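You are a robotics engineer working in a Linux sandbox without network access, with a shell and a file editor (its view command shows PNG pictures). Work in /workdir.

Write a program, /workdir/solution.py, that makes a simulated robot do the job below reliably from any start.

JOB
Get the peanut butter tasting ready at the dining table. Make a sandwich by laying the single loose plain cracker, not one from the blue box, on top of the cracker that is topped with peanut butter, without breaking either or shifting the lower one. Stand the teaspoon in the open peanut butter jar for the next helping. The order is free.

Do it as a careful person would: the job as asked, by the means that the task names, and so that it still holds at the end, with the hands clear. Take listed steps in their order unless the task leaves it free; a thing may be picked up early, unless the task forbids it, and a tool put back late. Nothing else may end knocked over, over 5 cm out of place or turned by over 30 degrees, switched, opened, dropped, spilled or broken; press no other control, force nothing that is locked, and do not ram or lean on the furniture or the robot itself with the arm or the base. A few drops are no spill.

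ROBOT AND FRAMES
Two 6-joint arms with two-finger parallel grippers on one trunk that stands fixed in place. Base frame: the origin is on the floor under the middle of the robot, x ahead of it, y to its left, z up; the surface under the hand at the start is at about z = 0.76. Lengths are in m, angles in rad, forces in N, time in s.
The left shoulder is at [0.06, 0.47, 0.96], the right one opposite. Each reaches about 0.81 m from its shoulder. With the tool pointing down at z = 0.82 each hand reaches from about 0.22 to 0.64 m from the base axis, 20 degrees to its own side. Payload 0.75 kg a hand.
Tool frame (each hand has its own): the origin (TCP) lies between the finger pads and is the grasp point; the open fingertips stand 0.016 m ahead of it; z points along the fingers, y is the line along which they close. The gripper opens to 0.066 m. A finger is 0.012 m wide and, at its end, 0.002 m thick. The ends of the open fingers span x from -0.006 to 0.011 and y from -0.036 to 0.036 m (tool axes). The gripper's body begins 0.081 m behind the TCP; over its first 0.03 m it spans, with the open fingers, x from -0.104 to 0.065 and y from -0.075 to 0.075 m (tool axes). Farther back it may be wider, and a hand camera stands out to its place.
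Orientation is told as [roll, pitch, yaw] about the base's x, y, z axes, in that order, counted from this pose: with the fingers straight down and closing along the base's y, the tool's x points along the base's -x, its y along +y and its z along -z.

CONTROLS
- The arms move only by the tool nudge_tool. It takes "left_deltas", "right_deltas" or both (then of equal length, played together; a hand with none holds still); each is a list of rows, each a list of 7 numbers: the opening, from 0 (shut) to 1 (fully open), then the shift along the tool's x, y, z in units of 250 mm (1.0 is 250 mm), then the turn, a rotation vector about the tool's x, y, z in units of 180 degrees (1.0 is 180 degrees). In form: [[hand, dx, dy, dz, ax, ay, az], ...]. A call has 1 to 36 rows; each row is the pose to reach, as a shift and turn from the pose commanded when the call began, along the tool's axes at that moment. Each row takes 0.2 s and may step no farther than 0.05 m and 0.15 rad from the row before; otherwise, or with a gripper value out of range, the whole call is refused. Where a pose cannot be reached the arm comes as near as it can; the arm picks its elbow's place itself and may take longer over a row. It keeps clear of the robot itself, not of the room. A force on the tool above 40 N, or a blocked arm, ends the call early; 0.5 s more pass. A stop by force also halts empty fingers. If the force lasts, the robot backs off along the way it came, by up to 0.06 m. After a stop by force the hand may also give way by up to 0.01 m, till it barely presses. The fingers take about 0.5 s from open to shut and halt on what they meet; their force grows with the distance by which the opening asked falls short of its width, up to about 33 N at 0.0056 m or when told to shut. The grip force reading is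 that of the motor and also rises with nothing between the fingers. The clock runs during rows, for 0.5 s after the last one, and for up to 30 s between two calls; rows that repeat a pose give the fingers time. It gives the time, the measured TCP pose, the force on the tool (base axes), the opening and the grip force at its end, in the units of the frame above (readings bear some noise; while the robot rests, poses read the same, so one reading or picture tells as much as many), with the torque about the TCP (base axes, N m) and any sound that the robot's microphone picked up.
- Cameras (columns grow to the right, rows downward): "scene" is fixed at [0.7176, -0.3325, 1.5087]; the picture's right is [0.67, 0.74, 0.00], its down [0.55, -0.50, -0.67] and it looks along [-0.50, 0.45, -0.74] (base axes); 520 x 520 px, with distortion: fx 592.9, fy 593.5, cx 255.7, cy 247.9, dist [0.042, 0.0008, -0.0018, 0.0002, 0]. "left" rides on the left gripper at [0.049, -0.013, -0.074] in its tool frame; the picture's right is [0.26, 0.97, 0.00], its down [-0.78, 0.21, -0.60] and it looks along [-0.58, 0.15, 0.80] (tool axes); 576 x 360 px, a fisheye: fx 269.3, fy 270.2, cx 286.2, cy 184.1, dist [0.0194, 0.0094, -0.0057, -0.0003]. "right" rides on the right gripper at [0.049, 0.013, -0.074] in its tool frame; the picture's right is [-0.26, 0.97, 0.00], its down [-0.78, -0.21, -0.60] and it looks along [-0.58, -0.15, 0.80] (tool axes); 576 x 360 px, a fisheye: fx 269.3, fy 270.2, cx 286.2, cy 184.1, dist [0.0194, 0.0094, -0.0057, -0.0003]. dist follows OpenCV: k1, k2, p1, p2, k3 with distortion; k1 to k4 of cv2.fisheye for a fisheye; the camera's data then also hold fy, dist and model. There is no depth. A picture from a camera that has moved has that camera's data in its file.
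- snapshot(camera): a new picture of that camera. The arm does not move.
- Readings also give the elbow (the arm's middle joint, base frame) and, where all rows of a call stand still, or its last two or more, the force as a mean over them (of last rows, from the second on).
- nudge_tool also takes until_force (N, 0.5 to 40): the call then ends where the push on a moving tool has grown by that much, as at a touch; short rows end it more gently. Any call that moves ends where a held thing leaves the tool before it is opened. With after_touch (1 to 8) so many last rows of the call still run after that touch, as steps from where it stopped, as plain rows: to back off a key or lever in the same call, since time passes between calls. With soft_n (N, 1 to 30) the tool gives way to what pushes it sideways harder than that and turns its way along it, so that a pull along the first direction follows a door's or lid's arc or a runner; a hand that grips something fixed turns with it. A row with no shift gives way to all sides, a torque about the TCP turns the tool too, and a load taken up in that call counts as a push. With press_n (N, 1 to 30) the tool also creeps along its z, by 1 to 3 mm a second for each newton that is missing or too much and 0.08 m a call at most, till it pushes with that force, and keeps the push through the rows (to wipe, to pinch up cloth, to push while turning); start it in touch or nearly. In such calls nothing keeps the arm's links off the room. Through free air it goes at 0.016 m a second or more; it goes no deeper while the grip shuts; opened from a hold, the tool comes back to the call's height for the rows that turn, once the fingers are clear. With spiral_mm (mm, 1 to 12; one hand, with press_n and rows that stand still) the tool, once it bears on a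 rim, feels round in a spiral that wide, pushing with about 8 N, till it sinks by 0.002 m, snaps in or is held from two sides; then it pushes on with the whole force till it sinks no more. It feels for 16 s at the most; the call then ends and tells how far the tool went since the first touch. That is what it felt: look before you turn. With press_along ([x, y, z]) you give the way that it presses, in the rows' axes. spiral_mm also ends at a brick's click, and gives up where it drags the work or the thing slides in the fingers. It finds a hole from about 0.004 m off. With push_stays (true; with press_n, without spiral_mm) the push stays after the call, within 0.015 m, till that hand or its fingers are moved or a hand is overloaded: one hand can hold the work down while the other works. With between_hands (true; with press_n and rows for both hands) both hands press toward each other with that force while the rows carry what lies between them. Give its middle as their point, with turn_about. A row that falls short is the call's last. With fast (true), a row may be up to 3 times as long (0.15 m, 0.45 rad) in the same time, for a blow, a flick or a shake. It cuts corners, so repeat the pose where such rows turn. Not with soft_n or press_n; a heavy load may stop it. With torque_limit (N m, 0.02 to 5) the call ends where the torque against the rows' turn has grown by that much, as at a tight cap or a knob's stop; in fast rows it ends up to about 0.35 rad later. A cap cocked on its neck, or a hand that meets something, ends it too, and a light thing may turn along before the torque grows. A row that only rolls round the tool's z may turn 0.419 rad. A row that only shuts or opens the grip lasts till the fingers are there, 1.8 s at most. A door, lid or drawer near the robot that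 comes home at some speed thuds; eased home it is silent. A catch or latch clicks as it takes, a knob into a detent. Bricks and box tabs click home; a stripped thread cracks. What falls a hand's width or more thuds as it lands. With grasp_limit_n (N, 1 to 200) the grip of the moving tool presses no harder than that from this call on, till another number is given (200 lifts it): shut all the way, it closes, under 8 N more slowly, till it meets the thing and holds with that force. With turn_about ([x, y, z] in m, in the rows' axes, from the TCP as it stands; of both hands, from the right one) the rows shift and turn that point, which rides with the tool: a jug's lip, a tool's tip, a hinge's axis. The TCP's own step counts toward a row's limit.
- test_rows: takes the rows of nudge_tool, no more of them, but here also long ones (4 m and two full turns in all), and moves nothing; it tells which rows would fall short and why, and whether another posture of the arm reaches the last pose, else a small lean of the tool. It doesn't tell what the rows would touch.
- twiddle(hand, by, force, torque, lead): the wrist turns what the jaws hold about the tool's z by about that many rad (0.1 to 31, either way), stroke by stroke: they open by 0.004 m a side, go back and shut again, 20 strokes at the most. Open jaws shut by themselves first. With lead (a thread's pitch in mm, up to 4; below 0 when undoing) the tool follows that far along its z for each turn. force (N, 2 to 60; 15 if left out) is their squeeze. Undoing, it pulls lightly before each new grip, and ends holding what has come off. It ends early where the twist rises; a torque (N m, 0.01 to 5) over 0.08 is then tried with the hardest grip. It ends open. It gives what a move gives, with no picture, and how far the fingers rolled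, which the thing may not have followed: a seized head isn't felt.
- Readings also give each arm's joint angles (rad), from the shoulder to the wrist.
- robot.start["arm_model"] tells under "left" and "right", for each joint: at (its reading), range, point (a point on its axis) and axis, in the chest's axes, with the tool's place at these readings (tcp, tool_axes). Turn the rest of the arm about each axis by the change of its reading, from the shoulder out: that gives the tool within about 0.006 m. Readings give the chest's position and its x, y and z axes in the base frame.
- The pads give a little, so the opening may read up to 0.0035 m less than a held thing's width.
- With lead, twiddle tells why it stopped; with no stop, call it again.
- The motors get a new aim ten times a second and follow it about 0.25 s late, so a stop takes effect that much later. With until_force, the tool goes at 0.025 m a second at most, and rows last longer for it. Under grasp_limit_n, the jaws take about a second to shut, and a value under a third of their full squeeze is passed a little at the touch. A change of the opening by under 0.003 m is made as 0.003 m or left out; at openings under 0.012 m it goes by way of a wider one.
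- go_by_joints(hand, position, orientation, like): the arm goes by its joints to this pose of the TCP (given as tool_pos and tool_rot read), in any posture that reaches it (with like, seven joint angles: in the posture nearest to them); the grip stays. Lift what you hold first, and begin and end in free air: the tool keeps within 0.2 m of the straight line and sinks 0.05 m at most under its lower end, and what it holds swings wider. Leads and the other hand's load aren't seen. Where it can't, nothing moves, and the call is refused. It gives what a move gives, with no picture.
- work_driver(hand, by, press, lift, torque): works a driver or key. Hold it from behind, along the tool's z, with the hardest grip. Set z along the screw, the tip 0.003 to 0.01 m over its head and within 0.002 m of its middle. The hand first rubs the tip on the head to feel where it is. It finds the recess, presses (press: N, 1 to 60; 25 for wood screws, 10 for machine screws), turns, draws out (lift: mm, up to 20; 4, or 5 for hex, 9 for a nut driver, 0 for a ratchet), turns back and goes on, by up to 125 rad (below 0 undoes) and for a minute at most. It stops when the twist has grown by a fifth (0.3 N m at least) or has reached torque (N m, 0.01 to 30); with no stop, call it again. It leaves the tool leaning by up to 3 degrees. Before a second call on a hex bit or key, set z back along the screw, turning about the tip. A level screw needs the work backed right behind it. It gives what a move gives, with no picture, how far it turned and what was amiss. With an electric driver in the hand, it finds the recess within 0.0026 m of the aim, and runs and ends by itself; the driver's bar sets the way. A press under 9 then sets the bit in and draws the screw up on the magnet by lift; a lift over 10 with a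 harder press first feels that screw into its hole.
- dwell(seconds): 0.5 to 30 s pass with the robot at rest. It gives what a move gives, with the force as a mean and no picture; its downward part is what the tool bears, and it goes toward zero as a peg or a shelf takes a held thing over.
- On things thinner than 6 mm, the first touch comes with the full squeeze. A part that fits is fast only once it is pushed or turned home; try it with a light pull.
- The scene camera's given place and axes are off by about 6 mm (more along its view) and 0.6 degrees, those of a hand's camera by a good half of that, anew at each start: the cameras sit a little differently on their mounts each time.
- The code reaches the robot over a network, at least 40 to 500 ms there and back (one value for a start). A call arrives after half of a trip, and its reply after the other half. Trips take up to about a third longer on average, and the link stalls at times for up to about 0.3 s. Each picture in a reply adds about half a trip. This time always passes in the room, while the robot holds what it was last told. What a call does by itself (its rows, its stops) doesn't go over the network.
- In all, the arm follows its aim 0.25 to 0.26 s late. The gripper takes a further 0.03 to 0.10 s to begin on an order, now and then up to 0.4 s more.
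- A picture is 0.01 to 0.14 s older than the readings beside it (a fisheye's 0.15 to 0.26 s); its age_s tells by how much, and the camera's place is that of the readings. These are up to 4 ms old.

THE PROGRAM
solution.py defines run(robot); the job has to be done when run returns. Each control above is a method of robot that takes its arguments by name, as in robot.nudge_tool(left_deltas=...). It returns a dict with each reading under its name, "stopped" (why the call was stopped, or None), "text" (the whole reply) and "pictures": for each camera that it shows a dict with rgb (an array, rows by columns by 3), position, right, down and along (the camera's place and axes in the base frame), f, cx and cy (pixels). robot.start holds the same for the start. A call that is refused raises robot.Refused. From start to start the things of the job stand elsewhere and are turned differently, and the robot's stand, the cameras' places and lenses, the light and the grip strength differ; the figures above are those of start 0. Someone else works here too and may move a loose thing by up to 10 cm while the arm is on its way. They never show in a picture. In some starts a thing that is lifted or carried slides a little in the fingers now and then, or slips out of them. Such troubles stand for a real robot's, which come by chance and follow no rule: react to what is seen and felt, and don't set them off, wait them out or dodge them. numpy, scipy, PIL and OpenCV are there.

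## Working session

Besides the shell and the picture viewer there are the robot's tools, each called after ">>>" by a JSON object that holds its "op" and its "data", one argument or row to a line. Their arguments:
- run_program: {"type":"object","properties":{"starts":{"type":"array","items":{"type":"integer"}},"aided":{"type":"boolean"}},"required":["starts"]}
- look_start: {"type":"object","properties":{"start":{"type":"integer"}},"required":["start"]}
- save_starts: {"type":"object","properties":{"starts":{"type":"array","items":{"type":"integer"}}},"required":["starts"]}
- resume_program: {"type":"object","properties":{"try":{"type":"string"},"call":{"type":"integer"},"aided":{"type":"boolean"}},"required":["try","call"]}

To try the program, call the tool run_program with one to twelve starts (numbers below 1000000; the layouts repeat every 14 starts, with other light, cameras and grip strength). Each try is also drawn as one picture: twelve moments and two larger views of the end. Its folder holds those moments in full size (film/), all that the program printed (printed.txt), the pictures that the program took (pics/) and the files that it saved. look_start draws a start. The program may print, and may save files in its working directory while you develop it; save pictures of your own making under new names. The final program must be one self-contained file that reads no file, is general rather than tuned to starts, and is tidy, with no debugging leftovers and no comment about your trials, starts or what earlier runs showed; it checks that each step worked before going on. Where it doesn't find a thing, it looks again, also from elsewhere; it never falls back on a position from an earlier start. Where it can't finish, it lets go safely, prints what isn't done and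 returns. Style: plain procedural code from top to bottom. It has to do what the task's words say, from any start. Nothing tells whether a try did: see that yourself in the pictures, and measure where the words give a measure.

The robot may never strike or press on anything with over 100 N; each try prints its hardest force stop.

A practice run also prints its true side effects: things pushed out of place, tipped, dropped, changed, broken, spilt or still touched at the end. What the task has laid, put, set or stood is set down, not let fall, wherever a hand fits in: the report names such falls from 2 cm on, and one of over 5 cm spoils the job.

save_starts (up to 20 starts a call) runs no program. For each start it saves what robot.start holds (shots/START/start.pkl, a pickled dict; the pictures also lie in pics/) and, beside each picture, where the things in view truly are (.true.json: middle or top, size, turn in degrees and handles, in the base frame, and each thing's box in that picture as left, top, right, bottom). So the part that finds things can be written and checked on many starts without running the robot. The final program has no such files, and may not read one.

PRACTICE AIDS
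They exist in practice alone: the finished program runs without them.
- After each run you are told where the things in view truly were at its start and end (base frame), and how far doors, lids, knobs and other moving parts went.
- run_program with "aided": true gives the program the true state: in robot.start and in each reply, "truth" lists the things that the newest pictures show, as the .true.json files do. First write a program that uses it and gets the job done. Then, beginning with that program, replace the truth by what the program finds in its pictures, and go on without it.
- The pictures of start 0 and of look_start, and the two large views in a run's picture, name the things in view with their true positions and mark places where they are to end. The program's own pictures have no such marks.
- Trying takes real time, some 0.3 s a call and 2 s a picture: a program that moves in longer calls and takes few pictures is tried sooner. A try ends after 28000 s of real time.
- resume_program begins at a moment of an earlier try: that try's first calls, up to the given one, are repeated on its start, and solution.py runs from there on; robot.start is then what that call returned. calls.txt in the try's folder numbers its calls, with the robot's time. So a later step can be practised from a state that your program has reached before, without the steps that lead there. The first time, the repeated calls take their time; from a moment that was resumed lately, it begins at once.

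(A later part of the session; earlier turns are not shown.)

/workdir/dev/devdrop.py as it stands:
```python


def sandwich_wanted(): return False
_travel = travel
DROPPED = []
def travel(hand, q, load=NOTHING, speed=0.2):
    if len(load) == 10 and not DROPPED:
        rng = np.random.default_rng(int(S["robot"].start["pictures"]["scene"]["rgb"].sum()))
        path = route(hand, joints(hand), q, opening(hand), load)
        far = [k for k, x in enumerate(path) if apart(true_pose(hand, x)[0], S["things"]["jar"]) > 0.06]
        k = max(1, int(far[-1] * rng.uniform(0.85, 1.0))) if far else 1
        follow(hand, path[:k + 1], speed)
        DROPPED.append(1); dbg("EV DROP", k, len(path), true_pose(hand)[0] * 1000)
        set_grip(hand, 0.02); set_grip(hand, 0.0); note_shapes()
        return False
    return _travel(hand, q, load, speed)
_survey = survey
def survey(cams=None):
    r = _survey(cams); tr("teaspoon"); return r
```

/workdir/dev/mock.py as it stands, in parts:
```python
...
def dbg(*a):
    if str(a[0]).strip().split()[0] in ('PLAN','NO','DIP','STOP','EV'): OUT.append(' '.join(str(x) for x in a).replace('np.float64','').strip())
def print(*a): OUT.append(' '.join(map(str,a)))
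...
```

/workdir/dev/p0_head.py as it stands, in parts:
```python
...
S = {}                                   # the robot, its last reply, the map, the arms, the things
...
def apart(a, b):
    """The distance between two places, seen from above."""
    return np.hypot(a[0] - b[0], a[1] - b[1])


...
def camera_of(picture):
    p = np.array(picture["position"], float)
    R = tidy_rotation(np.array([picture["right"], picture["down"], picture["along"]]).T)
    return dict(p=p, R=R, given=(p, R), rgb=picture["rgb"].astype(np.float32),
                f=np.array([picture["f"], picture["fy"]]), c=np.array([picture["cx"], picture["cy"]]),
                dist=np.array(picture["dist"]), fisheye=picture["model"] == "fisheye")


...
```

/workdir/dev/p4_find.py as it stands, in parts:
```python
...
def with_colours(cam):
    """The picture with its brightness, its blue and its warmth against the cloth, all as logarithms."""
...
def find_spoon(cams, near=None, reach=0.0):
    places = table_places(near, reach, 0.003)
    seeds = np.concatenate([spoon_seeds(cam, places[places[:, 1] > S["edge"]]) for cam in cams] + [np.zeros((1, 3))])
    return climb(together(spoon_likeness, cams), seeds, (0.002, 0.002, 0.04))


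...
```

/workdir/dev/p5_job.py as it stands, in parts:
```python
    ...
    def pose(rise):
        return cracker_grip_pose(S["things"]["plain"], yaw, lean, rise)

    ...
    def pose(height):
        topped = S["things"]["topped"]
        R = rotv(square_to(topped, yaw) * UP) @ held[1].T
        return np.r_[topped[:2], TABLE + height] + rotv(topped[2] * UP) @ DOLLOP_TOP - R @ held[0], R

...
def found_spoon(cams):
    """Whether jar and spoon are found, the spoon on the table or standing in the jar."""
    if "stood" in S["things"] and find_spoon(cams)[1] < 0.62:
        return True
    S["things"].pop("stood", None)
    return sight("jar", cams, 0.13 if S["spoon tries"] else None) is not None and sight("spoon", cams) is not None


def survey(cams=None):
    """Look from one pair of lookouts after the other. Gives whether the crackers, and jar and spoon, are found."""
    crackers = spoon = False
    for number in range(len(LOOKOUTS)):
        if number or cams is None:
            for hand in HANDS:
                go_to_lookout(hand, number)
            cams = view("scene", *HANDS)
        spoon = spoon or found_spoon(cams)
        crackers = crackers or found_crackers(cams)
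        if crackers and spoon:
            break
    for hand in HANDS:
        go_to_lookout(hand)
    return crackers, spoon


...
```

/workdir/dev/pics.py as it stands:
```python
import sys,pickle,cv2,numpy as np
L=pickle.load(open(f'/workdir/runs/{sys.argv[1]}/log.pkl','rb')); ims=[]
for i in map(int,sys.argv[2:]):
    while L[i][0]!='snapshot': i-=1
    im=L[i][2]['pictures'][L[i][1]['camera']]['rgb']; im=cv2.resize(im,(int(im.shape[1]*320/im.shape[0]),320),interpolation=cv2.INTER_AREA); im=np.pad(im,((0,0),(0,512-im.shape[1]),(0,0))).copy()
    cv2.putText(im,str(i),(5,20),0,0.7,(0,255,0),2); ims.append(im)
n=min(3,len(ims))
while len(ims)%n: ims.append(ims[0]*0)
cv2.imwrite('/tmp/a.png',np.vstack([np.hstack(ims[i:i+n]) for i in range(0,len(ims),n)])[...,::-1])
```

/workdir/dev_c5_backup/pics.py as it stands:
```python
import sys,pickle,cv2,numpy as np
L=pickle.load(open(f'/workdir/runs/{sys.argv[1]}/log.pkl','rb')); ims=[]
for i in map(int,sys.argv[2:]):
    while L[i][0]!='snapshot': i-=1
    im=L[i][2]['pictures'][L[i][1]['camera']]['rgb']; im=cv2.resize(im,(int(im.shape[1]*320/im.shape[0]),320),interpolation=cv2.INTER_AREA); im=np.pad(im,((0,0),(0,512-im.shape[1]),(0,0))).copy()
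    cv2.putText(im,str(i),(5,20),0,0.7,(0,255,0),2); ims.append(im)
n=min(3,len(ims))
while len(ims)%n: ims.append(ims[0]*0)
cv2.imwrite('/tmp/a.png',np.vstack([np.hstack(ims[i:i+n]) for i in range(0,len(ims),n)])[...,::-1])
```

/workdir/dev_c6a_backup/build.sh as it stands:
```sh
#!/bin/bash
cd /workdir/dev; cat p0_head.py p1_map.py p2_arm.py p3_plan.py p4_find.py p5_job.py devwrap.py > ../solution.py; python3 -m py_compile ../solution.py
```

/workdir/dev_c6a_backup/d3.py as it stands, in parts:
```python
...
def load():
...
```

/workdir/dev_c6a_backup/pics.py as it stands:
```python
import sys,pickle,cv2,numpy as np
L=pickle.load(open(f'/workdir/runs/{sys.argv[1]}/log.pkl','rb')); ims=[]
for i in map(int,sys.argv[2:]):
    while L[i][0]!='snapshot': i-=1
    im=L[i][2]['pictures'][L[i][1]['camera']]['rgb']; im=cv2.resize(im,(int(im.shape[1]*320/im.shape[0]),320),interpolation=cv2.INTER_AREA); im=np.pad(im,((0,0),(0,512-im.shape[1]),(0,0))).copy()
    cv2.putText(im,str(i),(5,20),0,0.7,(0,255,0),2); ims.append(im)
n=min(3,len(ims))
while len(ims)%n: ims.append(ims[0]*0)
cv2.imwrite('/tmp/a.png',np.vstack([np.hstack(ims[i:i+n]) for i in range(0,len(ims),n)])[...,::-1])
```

```bash
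cd /workdir/runs; for s in 1 3 6 9 10 11; do echo == $s; grep -E "PLAN|EV|grip|sight spoon|sight jar|TRUTH teaspoon|handle|NO |STOPPED" 030_start$s/dbg.txt | sed -n '/EV DROP/,$p' | sed 's/np.float64//; s/foot_top_z.*//' | cut -c1-120 | awk '!seen[$0]++' | grep -v "sight jar . .*\] [01]\.[7890]"; done
```

```text
== 1
[72|24] EV DROP 12 26 [377.   47.6 854. ]
[92|31] handle in jar [10.4  0.5] [10.4  7.3]
[96|35] sight spoon 3 [373.4  26.2 279.4] 0.8 err [ 4.4 -0.8 -0.6]
[96|35] TRUTH teaspoon centre=[0.369, 0.027, 0.767] yaw=-80.0 tilt=18 
[96|35] PLAN spoon ('left', 0, 1)
[121|42] handle [-0.6  0.6 -1.2] 0.92 err [ 3.8 -0.2 -1.7]
[124|44] handle [ 0.5 -0.2  0.3] 0.89 err [ 4.3 -0.4 -1.4]
[130|49] handle [ 0.8 -0.3 -0.4] 0.75 err [ 5.1 -0.7 -1.9]
[131|50] grip 0.0075 24.6 [-0.5  0.4 -1.3]
[136|52]    STOPPED stopped in row 5 (left hand): the held thing left the tool; the commanded pose is now the measured o
[155|58] handle in jar [ 2.8 13.5] [ 8.  13.5]
[159|62] sight spoon 3 [371.5  44.5 294.8] 0.77 err [ 4.5 -0.5 -0.2]
[159|62] TRUTH teaspoon centre=[0.367, 0.045, 0.767] yaw=-65.0 tilt=5 
[159|62] PLAN spoon ('left', 10, -1)
[186|69] handle [ 0.6  0.1 -0.2] 0.71 err [ 5.1 -0.4 -0.4]
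[189|71] handle [ 0.5 -9.1 -3.1] 0.62 err [ 5.6 -9.4 -3.5]
[195|76] handle [-1.1  7.3  1.4] 0.62 err [ 4.4 -2.1 -2.1]
[197|77] grip 0.0013 25.2 [ 1.4 -8.5  1.8]
[225|87] sight spoon 3 [381.9  48.4 312.6] 0.92 err [ 5.9 -1.6  1.6]
[225|87] TRUTH teaspoon centre=[0.376, 0.05, 0.767] yaw=-49.0 tilt=13 
[225|87] PLAN spoon None
[225|87] PLAN shift ('left', ((0.0), 1, 0.002), array([0.4, 0. , 5.5]))
[247|91] handle [-0.3  0.4  1.7] 0.76 err [ 5.6 -1.3  3.3]
[250|93] handle [-0.1  0.3  0.2] 0.75 err [ 5.5 -1.   3.5]
[256|98] handle [-0.3 -0.  -0.1] 0.79 err [ 5.2 -1.   3.4]
[258|99] grip 0.0046 25.0 [ 0.9 -0.8 -1. ]
[288|111] sight spoon 3 [355.1  21.9 308.3] 0.87 err [ 4.1 -0.1 -1.7]
[288|111] TRUTH teaspoon centre=[0.351, 0.022, 0.767] yaw=-50.0 tilt=18 
[288|111] PLAN spoon ('right', 10, -1)
[314|118] handle [-0.1 -0.9 -1. ] 0.78 err [ 4.  -0.9 -2.7]
[317|120] handle [-0.6  0.2  0.7] 0.77 err [ 3.4 -0.7 -1.9]
[323|125] handle [ 0.2  0.9 -0.4] 0.75 err [ 3.6  0.2 -2.4]
[325|126] grip 0.0079 25.0 [-0.9  0.1  0.7]
[343|137] TRUTH teaspoon centre=[0.359, 0.18, 0.833] yaw=-95.0 tilt=83 
[368|145] handle in jar [90.7 30. ] [92.6 70.1]
[373|149] TRUTH teaspoon centre=[0.363, 0.189, 0.829] yaw=-101.0 tilt=71 
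== 3
[121|43] EV DROP 10 27 [355.7  23.8 951. ]
[142|50] handle in jar [ 5.4 10.3] [ 9.1 10.3]
[146|54] sight spoon 3 [402.2  55.7 200.6] 0.48 err [-1.8 -0.3 -1.4]
[163|59] sight spoon 3 [402.5  55.4 200.3] 0.44 err [-1.5 -0.6 -1.7]
[172|64] sight spoon 3 [403.   54.8 200. ] 0.45 err [-1.  -1.2 -2. ]
[192|70] sight spoon 3 [403.7  57.2 200.6] 0.48 err [-0.3  1.2 -1.4]
[208|72] TRUTH teaspoon centre=[0.404, 0.056, 0.767] yaw=-158.0 tilt=5 
== 6
[80|25] EV DROP 8 26 [300.9 -18.3 937.7]
[101|32] handle in jar [ 1.6 16.2] [10.1 16.2]
[105|36] sight spoon 3 [261.7  -0.7  12. ] 0.62 err [-0.3 -3.7  3. ]
[105|36] TRUTH teaspoon centre=[0.262, 0.003, 0.767] yaw=9.0 tilt=5 
[105|36] PLAN spoon None
[105|36] PLAN shift ('left', ((0.17453292519943295), 1, -0.028), array([0.3, 0.1, 0.2]))
[126|39] handle [ 6.6  3.3 -2.7] 0.73 err [ 6.3 -0.4  0.3]
[130|41] handle [-0.6 -0.3 -0.6] 0.85 err [ 5.7 -0.7 -0.3]
[140|48] handle [0.9 1.4 0.5] 0.87 err [6.7 0.7 0.2]
[142|49] grip 0.006 23.6 [-0.2 -2.7  1.3]
[171|60] sight spoon 3 [315.   66.8  11.4] 0.81 err [ 1.   0.8 -0.6]
[171|60] TRUTH teaspoon centre=[0.314, 0.066, 0.767] yaw=12.0 tilt=5 
[171|60] PLAN spoon ('left', 0, -1)
[194|66] handle [-1.  -1.5  0.6] 0.91 err [-0.  -0.7  0.1]
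[197|68] handle [-0.9 -0.4 -0.2] 0.91 err [-0.9 -1.1 -0.1]
[205|74] handle [0.1 0.3 0.3] 0.91 err [-0.8 -0.8  0.2]
[207|75] grip 0.0077 24.3 [ 0.6 -0.4  1. ]
[230|87] TRUTH teaspoon centre=[0.332, -0.098, 0.836] yaw=87.0 tilt=84 
[256|95] handle in jar [24.5 78.2] [51.4 88.2]
[259|99] TRUTH teaspoon centre=[0.33, -0.108, 0.83] yaw=80.0 tilt=72 
== 9
[76|26] EV DROP 9 22 [435.3  11.1 934.9]
[97|33] handle in jar [ 1.2 15.8] [11.2 15.8]
[100|37] sight spoon 3 [419.6   6.2 286.9] 0.88 err [4.6 0.2 1.9]
[100|37] TRUTH teaspoon centre=[0.415, 0.006, 0.767] yaw=-75.0 tilt=13 
[100|37] PLAN spoon ('left', 36, 1)
[122|43] handle [0.2 5.  1.6] 0.77 err [4.8 5.3 3.5]
[124|45] handle [0.2 1.6 0.9] 0.69 err [5.  6.8 4.3]
[131|50] handle [ 1.3 -8.8 -0.2] 0.68 err [ 6.3 -2.   4.1]
[133|51] grip 0.007 32.6 [-0.2  6.4  0.6]
[163|64] TRUTH teaspoon centre=[0.487, 0.052, 0.842] yaw=104.0 tilt=91 
[188|72] handle in jar [22.  98.7] [32.8 99. ]
[192|76] TRUTH teaspoon centre=[0.5, 0.058, 0.83] yaw=-162.0 tilt=73 
== 10
[70|23] EV DROP 21 32 [ 368.8   54.8 1004.6]
[90|30] handle in jar [ 1.  20.4] [ 4.9 20.4]
[95|34] sight spoon 3 [464.3  37.  178.6] 0.59 err [-2.7 -3.  -1.4]
[95|34] TRUTH teaspoon centre=[0.467, 0.04, 0.767] yaw=180.0 tilt=18 
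[95|34] PLAN spoon None
[95|34] PLAN shift ('left', ((0.17453292519943295), -1, -0.012), array([0.4, 0. , 3.9]))
[119|38] handle [ 0.8  3.8 -0.4] 0.85 err [-2.   0.8 -1.9]
[122|40] handle [ 0.1 -0.   0. ] 0.77 err [-1.9  0.8 -1.9]
[131|47] handle [ 1.7  2.8 -1.6] 0.74 err [-0.2  3.6 -3.5]
[133|48] grip 0.0058 24.4 [-2.3 -1.7 -0.4]
[166|60] sight spoon 3 [442.5  42.3 226. ] 0.89 err [-3.5  0.3  1. ]
[166|60] TRUTH teaspoon centre=[0.446, 0.042, 0.767] yaw=-135.0 tilt=0 
[166|60] PLAN spoon ('left', 18, 1)
[194|67] handle [ 0.2 -0.4 -0.5] 0.8 err [-3.3 -0.   0.5]
[196|69] handle [-1.  -1.3  0.6] 0.75 err [-4.3 -1.3  1.1]
[202|74] handle [ 1.   0.9 -0.6] 0.74 err [-3.3 -0.4  0.5]
[204|75] grip 0.0074 23.8 [-2.8 -1.3  0.6]
[234|88] TRUTH teaspoon centre=[0.36, 0.144, 0.839] yaw=-83.0 tilt=94 
[253|95] handle in jar [ 6.8 47.9] [35.5 47.9]
[257|99] TRUTH teaspoon centre=[0.359, 0.143, 0.834] yaw=-77.0 tilt=95 
== 11
[146|46] EV DROP 11 28 [322.3  28.9 954.4]
[166|53] handle in jar [5.4 5.8] [7.4 9. ]
[170|57] sight spoon 3 [301.   61.6 316.3] 0.72 err [-1.  -3.4 -0.7]
[170|57] TRUTH teaspoon centre=[0.302, 0.065, 0.767] yaw=-43.0 tilt=0 
[170|57] PLAN spoon ('left', 10, 1)
[190|63] handle [ 0.5 -0.9  0.3] 0.68 err [-0.5 -4.4 -0.4]
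[192|65] handle [-0.  -0.3 -0.1] 0.56 err [-0.6 -4.7 -0.5]
[200|71] handle [-2.  -2.8 -2.9] 0.58 err [-2.6 -7.5 -3.4]
[202|72] grip 0.0073 32.1 [ 0.5 -0.2  1.5]
[206|74]    STOPPED stopped in row 5 (left hand): the held thing left the tool; the commanded pose is now the measured o
[221|79] handle in jar [ 0.8 18.5] [10.1 18.5]
[224|83] sight spoon 3 [284.4  78.  314.3] 0.63 err [-1.6 -4.   0.3]
[224|83] TRUTH teaspoon centre=[0.286, 0.082, 0.767] yaw=-46.0 tilt=13 
[224|83] PLAN spoon ('left', 0, -1)
[244|89] handle [ 0.6 -0.2  1.6] 0.75 err [-1.  -4.2  1.9]
[246|91] handle [ 0.9 -1.  -0.3] 0.68 err [-0.1 -5.2  1.6]
[253|96] handle [-2.8  0.8  0.3] 0.76 err [-2.9 -4.4  1.9]
[255|97] grip 0.0072 32.2 [ 4.8 -0.6 -0.7]
[292|111] handle in jar [35.6 64.7] [46.7 74.9]
[295|115] TRUTH teaspoon centre=[0.372, 0.073, 0.826] yaw=18.0 tilt=105 
```

```bash
cd /workdir/dev; for s in 3 11; do grep -E "PLAN|EV|grip|sight spoon|handle|NO |STOPPED" ../runs/030_start$s/dbg.txt | sed '/EV DROP/,$d' | cut -c1-120; done; python3 ov.py 030_start1:69,71,76 030_start9:43,45,50; cp /tmp/a.png /tmp/b.png; python3 pics.py 030_start3 52 53 54; python3 -c "
import cv2,numpy as np
a,b=cv2.imread('/tmp/a.png'),cv2.imread('/tmp/b.png'); a=cv2.resize(a,(b.shape[1],int(a.shape[0]*b.shape[1]/a.shape[1]))); cv2.imwrite('/tmp/a.png',np.vstack([a,b]))"
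```

```text
[25|7] sight spoon 3 [280.2  13.  276.9] 0.93 err [ 0.2 -0.  -0.1]
[37|9] TRUTH teaspoon centre=[0.28, 0.013, 0.767] yaw=-83.0 tilt=0 foot_top_z=[0.76, 0.774] handles=[[0.277, 0.032, 0.76
[37|9] PLAN spoon ('left', 18, 1)
[54|15] handle [0.  1.1 1. ] 0.91 err [0.2 1.1 0.8]
[57|17] handle [-17.1  20.8   1.8] 0.2 err [-18.  116.9   2.7]
[77|25] sight spoon 3 [281.9 -82.6 276.3] 0.62 err [ 0.9 -0.6 -0.7]
[77|25] TRUTH teaspoon centre=[0.281, -0.082, 0.767] yaw=-83.0 tilt=0 foot_top_z=[0.76, 0.774] handles=[[0.279, -0.063, 
[77|25] PLAN spoon ('left', 27, 1)
[99|31] handle [-0.3  2.   1.3] 0.93 err [0.6 1.4 0.6]
[102|33] handle [ 1.9 -2.8  0.6] 0.86 err [ 2.5 -1.4  1.2]
[111|40] handle [-0.9  2.4 -0.6] 0.86 err [1.6 1.  0.6]
[113|41] grip 0.0072 33.1 [ 1.3 -3.6  1.5]
[26|7] sight spoon 3 [318.  -77.3   2. ] 0.7 err [ 0.  -4.3  1. ]
[26|7] TRUTH teaspoon centre=[0.318, -0.073, 0.767] yaw=1.0 tilt=0 foot_top_z=[0.76, 0.774] handles=[[0.299, -0.073, 0.7
[26|7] PLAN spoon ('right', 10, 1)
[53|13] handle [ 0.2  0.9 -1.4] 0.8 err [ 0.3 -3.5 -0.4]
[55|15] handle [ 5.6 -8.6  5.7] 0.06 err [ 5.9 42.   0.3]
[76|23] sight spoon 3 [ 314.6 -131.8    8.3] 0.46 err [-3.4 -4.8  2.3]
[94|28] sight spoon 3 [ 315.8 -130.8    7.1] 0.74 err [-2.2 -3.8  1.1]
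[111|30] TRUTH teaspoon centre=[0.318, -0.127, 0.767] yaw=6.0 tilt=13 foot_top_z=[0.757, 0.778] handles=[[0.299, -0.129,
[111|30] PLAN spoon ('right', 0, -1)
[127|36] handle [1.6 1.8 1. ] 0.85 err [-0.6 -2.1  2.1]
[130|38] handle [-0.2  0.3 -0.1] 0.87 err [-0.8 -1.8  2. ]
[136|43] handle [-0.1 -0.5 -0.4] 0.85 err [-0.9 -2.3  1.6]
[138|44] grip 0.0073 31.7 [ 1.1  0.8 -0.1]
030_start1 69 before-true [ 4.5 -0.5 -0.2] fit-true [ 5.1 -0.4 -0.4] 0.71 5 h 0.147
030_start1 71 before-true [ 5.1 -0.4 -0.4] fit-true [ 5.6 -9.4 -3.5] 0.62 5 h 0.111
030_start1 76 before-true [ 5.6 -9.4 -3.5] fit-true [ 4.4 -2.1 -2.1] 0.62 5 h 0.082
030_start9 43 before-true [4.6 0.2 1.9] fit-true [4.8 5.3 3.5] 0.77 13 h 0.102
030_start9 45 before-true [4.8 5.3 3.5] fit-true [5.  6.8 4.3] 0.69 13 h 0.07
030_start9 50 before-true [5.  6.8 4.3] fit-true [ 6.3 -2.   4.1] 0.68 13 h 0.046
```

View /tmp/a.png

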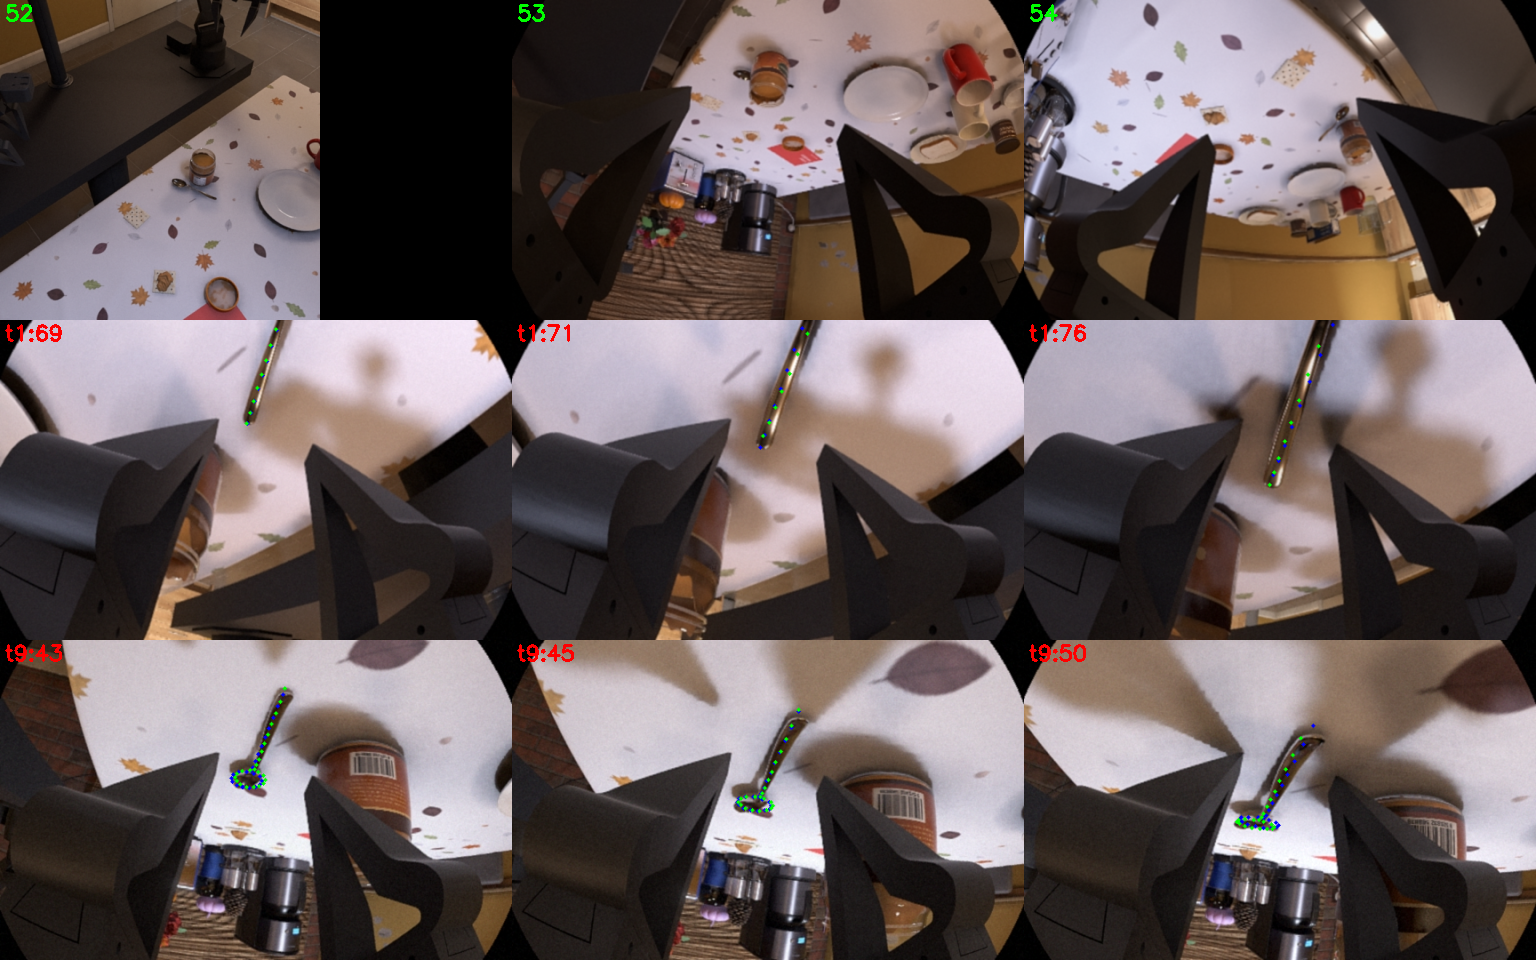

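```bash
cd /workdir/dev; cat > d8.py <<'EOF'
import sys,pickle,cv2,glob,numpy as np,multiprocessing as mp
for f in ('p0_head','p1_map','p2_arm','p3_plan','p4_find'): exec(open(f+'.py').read())
cv2.setNumThreads(1); np.set_printoptions(precision=2,suppress=True,linewidth=200)
def one(d):
    L=pickle.load(open(d+'/log.pkl','rb')); out=[]
    for i in range(8,len(L)-2):
        if [L[i+k][1].get('camera') for k in range(3)]==['scene','left','right'] and 'cam' in L[i][2]:
            cams=[with_colours(dict(camera_of(L[i+k][2]['pictures'][n]),p=L[i+k][2]['cam']['p'],R=L[i+k][2]['cam']['R'])) for k,n in enumerate(('scene','left','right'))]
            T={t['name']:t for k in range(3) for t in L[i+k][2]['truth']}
            if 'teaspoon' not in T: continue
            th=L[i][2]['cam']['things']; S['edge']=th['topped'][1]-0.17; t=T['teaspoon']; pose,s=find_spoon(cams); jar=th['jar']
            ok=t['centre'][2]<0.78 and apart(pose,t['centre'])<0.015
            if not ok: p2,s2=find_spoon(cams,jar,0.2)
            out.append((d.split('/')[-1],i,ok,t['centre'][2]>0.78,round(float(s),2),0 if ok else round(float(s2),2),(pose[:2]-jar[:2]).round(2)))
    return out
with mp.Pool(2) as P: R=sum(P.map(one,sorted(glob.glob('/workdir/runs/02[3478-9]_*')+glob.glob('/workdir/runs/03*')),1),[])
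print('true',sorted(r[4] for r in R if r[2])[:20],sum(r[2] for r in R))
for r in sorted((r for r in R if not r[2]),key=lambda r:-r[4])[:14]: print(r)
print(sum(not r[2] for r in R))
EOF
python3 d8.py
```

```text
true [0.38, 0.44, 0.45, 0.48, 0.48, 0.49, 0.54, 0.54, 0.59, 0.62, 0.62, 0.62, 0.63, 0.64, 0.66, 0.66, 0.67, 0.67, 0.69, 0.7] 48
('024_start8', 41, np.False_, False, 0.69, 0.69, array([ 0.02, -0.13]))
('024_start8', 152, np.False_, False, 0.67, 0.67, array([ 0.02, -0.13]))
('024_start8', 179, np.False_, False, 0.67, 0.67, array([ 0.02, -0.13]))
('030_start1', 147, False, True, 0.52, 0.52, array([-0.08,  0.11]))
('024_start8', 295, np.False_, False, 0.51, 0.51, array([ 0.02, -0.13]))
('024_start8', 300, np.False_, False, 0.51, 0.51, array([ 0.02, -0.13]))
('024_start8', 305, np.False_, False, 0.51, 0.51, array([ 0.02, -0.13]))
('027_start12', 91, False, True, 0.48, 0.48, array([-0.16, -0.17]))
('028_start19', 100, False, True, 0.48, 0.48, array([-0.18, -0.06]))
('029_start2', 91, False, True, 0.48, 0.33, array([0.09, 0.19]))
('024_start8', 290, np.False_, False, 0.47, 0.47, array([ 0.02, -0.13]))
('024_start4', 138, False, True, 0.46, 0.46, array([-0.13,  0.01]))
('028_start15', 92, False, True, 0.45, 0.45, array([-0.16, -0.24]))
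('027_start11', 70, False, True, 0.44, 0.43, array([-0.18, -0.17]))
27
```

```bash
cd /workdir/dev; python3 - <<'EOF'
s = open('p5_job.py').read()
s = s.replace('''    crackers = spoon = False
    for number''', '''    crackers = spoon = False
    so_far = []
    for number''')
s = s.replace('''        spoon = spoon or found_spoon(cams)
''', '''        so_far += cams
        spoon = spoon or found_spoon(so_far)
''')
open('p5_job.py', 'w').write(s)
EOF
./build.sh; python3 mock.py 0 14 0 | tail -1; cat devdrop.py >> ../solution.py
```

```text
14 / 14 calls 45.57142857142857 rows 561.7142857142857 NO 0
```

>>> {"op": "run_program", "data": {
  "starts": [3,4,13],
  "aided": true
}}

```text
start 3: the program ran to its end; ended at 236 s after 94 calls; force stops 0; side effects: none; picture: runs/031_start3/film.png
truly, at the start (base frame, m): plain cracker middle [0.36, -0.122, 0.762], turned 96.0 degrees; topped cracker middle [0.538, -0.183, 0.762], turned -46.0 degrees; teaspoon middle [0.28, 0.013, 0.767], turned -83.0 degrees; peanut butter jar middle [0.385, 0.104, 0.808], turned 163.0 degrees; peanut butter dollop middle [0.539, -0.184, 0.769]; snack plate middle [0.615, 0.235, 0.77], turned 180.0 degrees
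truly, at the end (base frame, m): plain cracker middle [0.36, -0.122, 0.762], turned 96.0 degrees; topped cracker middle [0.538, -0.183, 0.762], turned -46.0 degrees; teaspoon middle [0.4, 0.111, 0.83], turned -144.0 degrees; peanut butter jar middle [0.385, 0.104, 0.808], turned 163.0 degrees; browning dial middle [0.421, -0.506, 0.809], turned to 100.0 degrees (shut 0.0, open 250.0); frozen button middle [0.493, -0.524, 0.837], slid to -0.0 (shut 0.0, open 0.002); reheat button middle [0.493, -0.524, 0.813], slid to -0.0 (shut 0.0, open 0.002); peanut butter dollop middle [0.539, -0.184, 0.769]; toaster lever middle [0.442, -0.627, 0.865], slid to -0.0 (shut 0.0, open 0.06); cancel button middle [0.493, -0.524, 0.789], slid to -0.0 (shut 0.0, open 0.002)
truly, parts that move: browning dial turns from 0 (shut) to 250 (open) degrees: 100 at the start, 100 to 100 on the way, 100 at the end; frozen button slides from 0 (shut) to 2 (open) mm: -0 at the start, -0 to -0 on the way, -0 at the end; reheat button slides from 0 (shut) to 2 (open) mm: -0 at the start, -0 to -0 on the way, -0 at the end; toaster lever slides from 0 (shut) to 60 (open) mm: -0 at the start, -0 to -0 on the way, -0 at the end; cancel button slides from 0 (shut) to 2 (open) mm: -0 at the start, -0 to -0 on the way, -0 at the end
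Not done: the plain cracker is not seen lying on the topped one.

start 4: the program ran to its end; ended at 170 s after 74 calls; force stops 0; side effects: none; picture: runs/031_start4/film.png
truly, at the start (base frame, m): plain cracker middle [0.293, -0.233, 0.762], turned 98.0 degrees; topped cracker middle [0.486, -0.231, 0.762], turned -156.0 degrees; teaspoon middle [0.361, 0.088, 0.767], turned 24.0 degrees; peanut butter jar middle [0.377, -0.039, 0.808], turned 167.0 degrees; mini pumpkin middle [0.39, -0.528, 0.957], turned -160.0 degrees; jar lid middle [0.599, -0.056, 0.77], turned 180.0 degrees; snack plate middle [0.565, 0.285, 0.77], turned 180.0 degrees; peanut butter dollop middle [0.485, -0.232, 0.769]; browning dial middle [0.37, -0.457, 0.809], turned to 100.0 degrees (shut 0.0, open 250.0)
truly, at the end (base frame, m): plain cracker middle [0.293, -0.233, 0.762], turned 98.0 degrees; topped cracker middle [0.486, -0.231, 0.762], turned -156.0 degrees; teaspoon middle [0.394, -0.041, 0.83], turned 153.0 degrees; peanut butter jar middle [0.377, -0.039, 0.808], turned 167.0 degrees; mini pumpkin middle [0.39, -0.528, 0.957], turned -160.0 degrees; browning dial middle [0.37, -0.457, 0.809], turned to 100.0 degrees (shut 0.0, open 250.0); toaster lever middle [0.392, -0.578, 0.865], slid to -0.0 (shut 0.0, open 0.06); reheat button middle [0.443, -0.474, 0.813], slid to -0.0 (shut 0.0, open 0.002); cancel button middle [0.443, -0.474, 0.789], slid to -0.0 (shut 0.0, open 0.002); toaster middle [0.388, -0.601, 0.841], turned 172.0 degrees; peanut butter dollop middle [0.485, -0.232, 0.769]; mug middle [0.54, 0.465, 0.807], turned -160.0 degrees
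truly, parts that move: browning dial turns from 0 (shut) to 250 (open) degrees: 100 at the start, 100 to 100 on the way, 100 at the end; toaster lever slides from 0 (shut) to 60 (open) mm: -0 at the start, -0 to -0 on the way, -0 at the end; cancel button slides from 0 (shut) to 2 (open) mm: -0 at the start, -0 to -0 on the way, -0 at the end; reheat button slides from 0 (shut) to 2 (open) mm: -0 at the start, -0 to -0 on the way, -0 at the end; frozen button slides from 0 (shut) to 2 (open) mm: -0 at the start, -0 to -0 on the way, -0 at the end
Not done: the plain cracker is not seen lying on the topped one.

start 13: the program ran to its end; ended at 520 s after 163 calls; force stops 0; side effects: none; picture: runs/031_start13/film.png
truly, at the start (base frame, m): plain cracker middle [0.418, -0.155, 0.762], turned 164.0 degrees; topped cracker middle [0.527, -0.186, 0.762], turned 173.0 degrees; teaspoon middle [0.262, -0.016, 0.767], turned -155.0 degrees; peanut butter jar middle [0.332, 0.14, 0.808], turned -63.0 degrees; peanut butter dollop middle [0.526, -0.186, 0.769]; mini pumpkin middle [0.39, -0.528, 0.957], turned -160.0 degrees; browning dial middle [0.371, -0.456, 0.809], turned to 100.0 degrees (shut 0.0, open 250.0); frozen button middle [0.443, -0.474, 0.837], slid to -0.0 (shut 0.0, open 0.002); reheat button middle [0.443, -0.474, 0.813], slid to -0.0 (shut 0.0, open 0.002); cancel button middle [0.443, -0.474, 0.789], slid to -0.0 (shut 0.0, open 0.002); jar lid middle [0.599, -0.056, 0.77], turned -180.0 degrees; snack plate middle [0.565, 0.285, 0.77], turned 180.0 degrees; toaster lever middle [0.392, -0.577, 0.865], slid to -0.0 (shut 0.0, open 0.06); tasting card middle [0.67, -0.118, 0.76], its own corners [[0.766, -0.071,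 0.76], [0.597, -0.04, 0.76], [0.574, -0.164, 0.76], [0.743, -0.195, 0.76]], 100% lying open; pepper shaker middle [0.603, -0.482, 0.826], turned 180.0 degrees; silk flower bunch middle [0.374, -0.655, 1.049], turned 180.0 degrees
truly, at the end (base frame, m): plain cracker middle [0.418, -0.155, 0.762], turned 164.0 degrees; topped cracker middle [0.527, -0.186, 0.762], turned 173.0 degrees; teaspoon middle [0.189, 0.065, 0.738], turned -3.0 degrees; peanut butter jar middle [0.332, 0.14, 0.808], turned -63.0 degrees; mini pumpkin middle [0.39, -0.528, 0.957], turned -160.0 degrees; browning dial middle [0.371, -0.456, 0.809], turned to 100.0 degrees (shut 0.0, open 250.0); silk flower bunch middle [0.374, -0.655, 1.049], turned 180.0 degrees; reheat button middle [0.443, -0.474, 0.813], slid to -0.0 (shut 0.0, open 0.002); toaster lever middle [0.392, -0.577, 0.865], slid to -0.0 (shut 0.0, open 0.06); cancel button middle [0.443, -0.474, 0.789], slid to -0.0 (shut 0.0, open 0.002); toaster middle [0.389, -0.601, 0.841], turned 172.0 degrees; peanut butter dollop middle [0.526, -0.186, 0.769]; mug middle [0.54, 0.465, 0.807], turned -160.0 degrees
truly, parts that move: browning dial turns from 0 (shut) to 250 (open) degrees: 100 at the start, 100 to 100 on the way, 100 at the end; frozen button slides from 0 (shut) to 2 (open) mm: -0 at the start, -0 to -0 on the way, -0 at the end; reheat button slides from 0 (shut) to 2 (open) mm: -0 at the start, -0 to -0 on the way, -0 at the end; cancel button slides from 0 (shut) to 2 (open) mm: -0 at the start, -0 to -0 on the way, -0 at the end; toaster lever slides from 0 (shut) to 60 (open) mm: -0 at the start, -0 to -0 on the way, -0 at the end
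Not done: the plain cracker is not seen lying on the topped one.
Not done: the teaspoon is not seen standing in the jar.
```

```bash
cd /workdir/runs; for s in 3 13; do echo == $s; grep -E "PLAN|EV|grip|sight spoon|TRUTH teaspoon|handle|NO |STOPPED|SOUND" 031_start$s/dbg.txt | sed 's/np.float64//; s/foot_top_z.*//' | cut -c1-130 | awk '!seen[$0]++' | head -32; done
```

```text
== 3
[24|7] sight spoon 3 [280.2  13.2 277.1] 0.96 err [0.2 0.2 0.1]
[36|9] TRUTH teaspoon centre=[0.28, 0.013, 0.767] yaw=-83.0 tilt=0 
[36|9] PLAN spoon ('left', 18, 1)
[53|15] handle [0.1 0.5 0.3] 0.91 err [0.3 0.7 0.5]
[56|17] handle [-16.3  21.1   2.6] 0.19 err [-39.  108.8   2.1]
[76|25] sight spoon 3 [303.8 -73.5 278.6] 0.75 err [0.8 0.5 0.6]
[76|25] TRUTH teaspoon centre=[0.303, -0.074, 0.767] yaw=-82.0 tilt=0 
[76|25] PLAN spoon ('left', 10, 1)
[100|32] handle [ 0.1  1.6 -0.3] 0.81 err [0.8 2.1 0.2]
[103|34] handle [-0.4 -1.1  0.9] 0.93 err [0.5 0.9 1.1]
[109|39] handle [-0.1 -0.1 -0.3] 0.93 err [0.4 0.9 0.8]
[111|40] grip 0.007 33.2 [-0.9 -2.1  2.3]
[117|42] EV DROP 5 19 [346.1  31.2 882.2]
[140|50] handle in jar [ 3.5 10.2] [11.  10.2]
[144|54] sight spoon 3 [335.    7.8 256.6] 0.89 err [-1.   0.8 -0.4]
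[144|54] TRUTH teaspoon centre=[0.336, 0.007, 0.767] yaw=-103.0 tilt=5 
[144|54] PLAN spoon ('left', 10, -1)
[170|61] handle [-1.2 -2.1 -0.9] 0.79 err [-2.2 -1.3 -1.3]
[173|63] handle [-0.4  0.3  1.4] 0.77 err [-2.6 -1.1  0.1]
[180|69] handle [ 2.9 -0.2  2.4] 0.59 err [ 0.3 -1.3  2.5]
[182|70] grip 0.0081 33.2 [-2.3 -0.5 -2.3]
[206|82] TRUTH teaspoon centre=[0.394, 0.106, 0.839] yaw=-151.0 tilt=82 
[231|90] handle in jar [38.5 84.1] [39.8 94.3]
[235|94] TRUTH teaspoon centre=[0.4, 0.111, 0.83] yaw=-144.0 tilt=72 
== 13
[24|7] sight spoon 3 [255.5 -19.7 205.1] 0.66 err [-6.5 -3.7  0.1]
[24|7] TRUTH teaspoon centre=[0.262, -0.016, 0.767] yaw=-155.0 tilt=0 
[24|7] PLAN spoon ('left', 0, 1)
[51|14] handle [5.8 4.  1.1] 0.87 err [-0.7  0.2  1.2]
[54|16] handle [-1.2 -0.6 -0.2] 0.92 err [-1.9 -0.4  1. ]
[59|21] handle [ 1.   0.1 -0.2] 0.92 err [-0.9 -0.3  0.8]
[61|22] grip 0.0077 25.3 [0.1 0.2 1.8]
[74|25] EV DROP 21 29 [282.2  76.8 965.3]
[74|26] SOUND ['heard: thud']
[90|32] handle in jar [0.1 7.3] [3.3 7.3]
[93|36] sight spoon 3 [195.6 -33.2  95.2] 0.49 err [-32.4 -78.2  82.2]
[107|41] sight spoon 6 [227.8  41.8  15.7] 0.57 err [-0.2 -3.2  2.7]
[123|43] TRUTH teaspoon centre=[0.228, 0.045, 0.765] yaw=13.0 tilt=16 
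[123|43] PLAN spoon None
[123|43] PLAN shift ('left', ((0.17453292519943295), -1, 0.002), array([0.3, 0. , 0.3]))
[139|46] handle [22.3  8.  -2.7] 0.2 err [22.1  4.8  0. ]
[155|52] sight spoon 3 [230.7  43.5  16.6] 0.45 err [ 2.7 -1.5  3.6]
[155|52] TRUTH teaspoon centre=[0.228, 0.045, 0.765] yaw=13.0 tilt=16 
[155|52] PLAN spoon None
[155|52] PLAN shift ('right', ((0.17453292519943295), -1, 0.002), array([0.3, 0. , 0.3]))
[177|56] handle [19.9  6.6 -4.4] 0.13 err [19.7  3.4 -1.7]
[196|63] sight spoon 3 [229.8  43.1  16. ] 0.48 err [ 1.8 -1.9  3. ]
[196|63] TRUTH teaspoon centre=[0.228, 0.045, 0.765] yaw=13.0 tilt=16 
[196|63] PLAN spoon None
[196|63] PLAN shift ('left', ((0.17453292519943295), 1, 0.002), array([0.3, 0. , 0.3]))
[215|66] handle [-10.4  -0.   -1.3] 0.65 err [-10.6  -3.2   1.4]
[217|68] handle [1.  1.  0.5] 0.62 err [-9.6 -2.2  2. ]
[238|78] sight spoon 3 [230.7  43.3  16. ] 0.46 err [ 2.7 -1.7  3. ]
[252|83] sight spoon 6 [228.7  42.   15.7] 0.56 err [ 0.7 -3.   2.7]
[267|85] TRUTH teaspoon centre=[0.228, 0.045, 0.765] yaw=13.0 tilt=16 
[267|85] PLAN spoon None
[267|85] PLAN shift ('right', ((0.17453292519943295), 1, 0.002), array([0.3, 0. , 0.3]))
```

View /workdir/runs/031_start13/film.png

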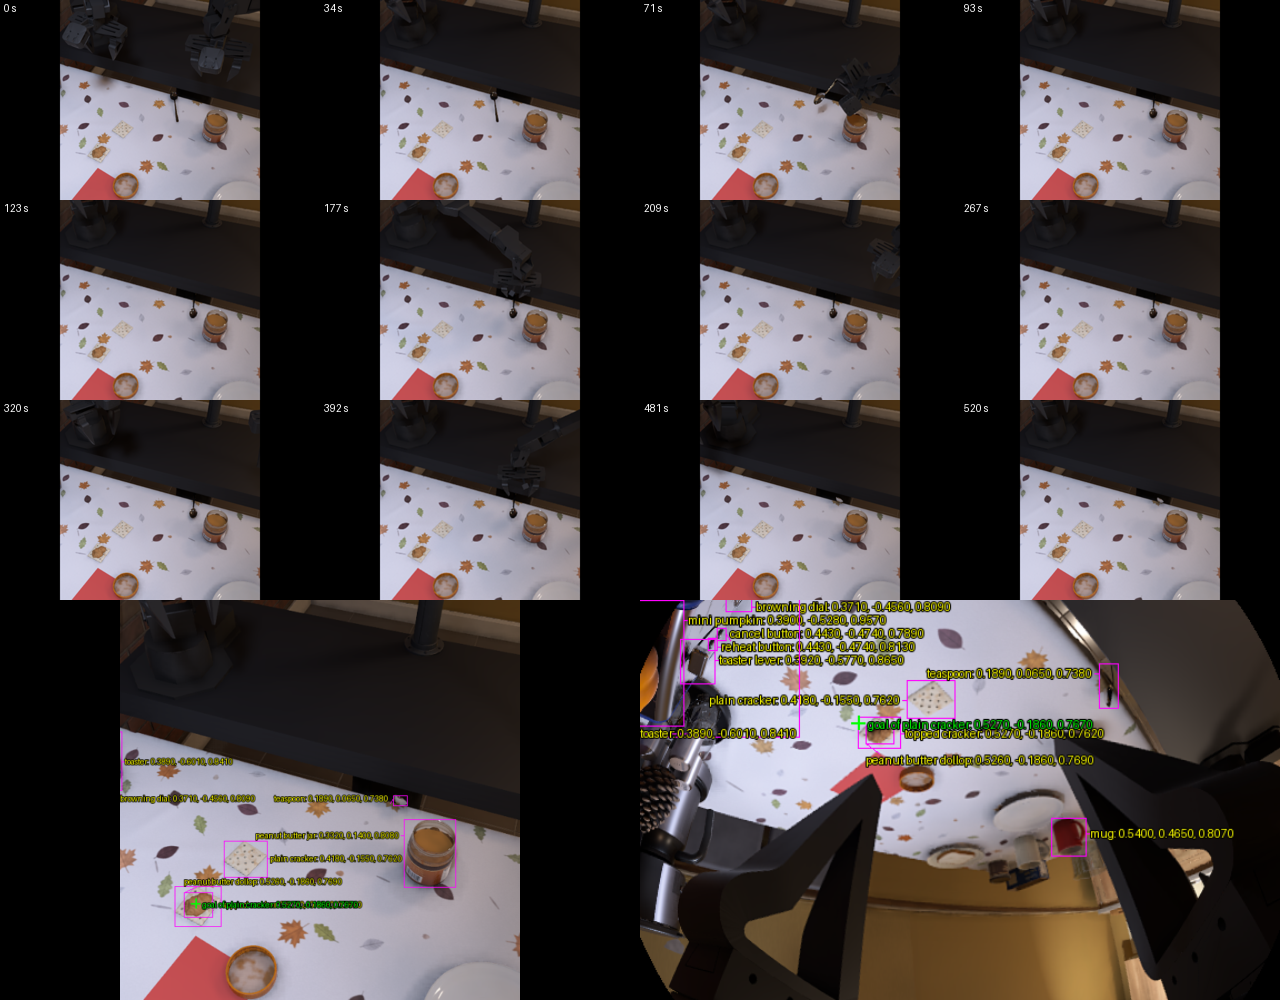

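```bash
cd /workdir/runs; grep -vE "seen|sight (jar|topped|plain)" 031_start13/dbg.txt | sed 's/np.float64//; s/foot_top_z.*//' | cut -c1-140 | sed -n '/^\[215|66/,$p' | grep -vE "sight spoon" | head -70; python3 - <<'EOF'
import pickle
L=pickle.load(open('/workdir/runs/031_start13/log.pkl','rb')); last=None
for i,(n,kw,r) in enumerate(L):
    t=[t for t in r.get('truth') or [] if t['name']=='teaspoon']
    if t and (t[0]['centre'],t[0]['tilt'])!=last and i>30: last=(t[0]['centre'],t[0]['tilt']); print(i,n,last)
EOF
```

```text
[215|66] handle [-10.4  -0.   -1.3] 0.65 err [-10.6  -3.2   1.4]
[217|68] handle [1.  1.  0.5] 0.62 err [-9.6 -2.2  2. ]
[219|69]    settle [-6.6 -3.2 15.6] [ 0.1 -0.5 -0.4] [0.1, -1.8, 6.5]
[219|70]    settle [-6.7 -3.  15.1] [ 0.2 -0.5 -0.4] [0.1, -2.0, 5.7]
[220|71]    settle [-5.8 -3.1 14.9] [-0.  -0.5 -0.4] [0.8, -4.7, 6.5]
[267|85] TRUTH teaspoon centre=[0.228, 0.045, 0.765] yaw=13.0 tilt=16 
[267|85] PLAN spoon None
[267|85] PLAN shift ('right', ((0.17453292519943295), 1, 0.002), array([0.3, 0. , 0.3]))
[283|88] handle [-13.1  -0.1  -2.1] 0.65 err [-12.4  -3.1   0.6]
[286|90] handle [-19.9   0.5  -5.8] 0.41 err [-32.3  -2.6  -5.2]
[334|104] TRUTH teaspoon centre=[0.228, 0.045, 0.765] yaw=13.0 tilt=16 
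[334|104] PLAN spoon None
[334|104] PLAN shift ('right', ((0.0), -1, 0.002), array([0.3, 0. , 0.3]))
[352|108] handle [20.7  5.9 -5.5] 0.33 err [23.2  4.3 -2.2]
[371|115] TRUTH teaspoon centre=[0.228, 0.045, 0.765] yaw=13.0 tilt=16 
[371|115] PLAN spoon None
[371|115] PLAN shift ('left', ((0.0), -1, 0.002), array([0.3, 0. , 0.3]))
[390|118] handle [17.6  4.5 -5.9] 0.37 err [20.2  3.  -2.6]
[406|124] TRUTH teaspoon centre=[0.228, 0.045, 0.765] yaw=13.0 tilt=16 
[406|124] PLAN spoon None
[406|124] PLAN shift ('left', ((0.17453292519943295), 1, 0.002), array([0.3, 0. , 0.3]))
[425|127] handle [-11.9  -1.2  -2.9] 0.71 err [-9.3 -2.8  0.4]
[427|129] handle [ 0.6 -0.   0.3] 0.68 err [-8.7 -2.8  0.7]
[429|130]    settle [-0.7  4.7 -1.3] [ 0.4 -0.  -0.4] [-3.6, 10.6, 4.9]
[430|131]    settle [-0.9  5.8 -2.2] [ 0.7  0.  -0.1] [-5.0, 14.9, 3.0]
[431|132]    settle [-0.9  1.5 -0.3] [0.2 0.3 0.2] [-2.9, 9.6, 3.9]
[432|133]    down 0.001 [ 1.8 -0.7  0.6] [-2.3, 7.0, 4.9]
[434|134]    down 0.0035 [ 1.3 -2.8  0.1] [-1.5, 8.5, 11.1]
[435|136]    NOT located left
[435|136] handle [-19.9  -6.7  -0.7] 0.62 err [-28.6  -9.5  -0. ]
[436|137] grip 0.0048 24.6 [21.1  4.4  0.1]
[436|137]    touch 0.13332825996970055
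[520|163] TRUTH teaspoon centre=[0.189, 0.065, 0.738] yaw=-5.0 tilt=58 
[520|163] TRUTH plain cracker centre=[0.418, -0.155, 0.762] yaw=164.0 tilt=0 
[520|163] TRUTH topped cracker centre=[0.527, -0.186, 0.762] yaw=173.0 tilt=0 
[520|163] TRUTH teaspoon centre=[0.189, 0.065, 0.738] yaw=-5.0 tilt=58 
[520|163] TRUTH peanut butter jar centre=[0.332, 0.14, 0.808] yaw=-63.0 tilt=0 
31 snapshot ([0.228, 0.045, 0.765], 16)
137 nudge_tool ([0.228, 0.043, 0.766], 18)
138 nudge_tool ([0.226, 0.042, 0.804], 87)
139 nudge_tool ([0.192, 0.069, 0.737], 66)
140 nudge_tool ([0.19, 0.067, 0.737], 61)
141 nudge_tool ([0.19, 0.069, 0.738], 59)
142 nudge_tool ([0.189, 0.065, 0.738], 58)
144 snapshot ([0.189, 0.064, 0.738], 58)
146 snapshot ([0.19, 0.07, 0.738], 59)
147 nudge_tool ([0.189, 0.066, 0.738], 58)
148 nudge_tool ([0.19, 0.07, 0.738], 59)
150 snapshot ([0.19, 0.068, 0.738], 59)
151 snapshot ([0.189, 0.065, 0.738], 58)
153 nudge_tool ([0.19, 0.07, 0.738], 59)
156 snapshot ([0.189, 0.064, 0.738], 58)
158 nudge_tool ([0.19, 0.07, 0.738], 59)
161 snapshot ([0.189, 0.064, 0.738], 58)
162 nudge_tool ([0.19, 0.07, 0.738], 59)
163 nudge_tool ([0.189, 0.065, 0.738], 58)
```

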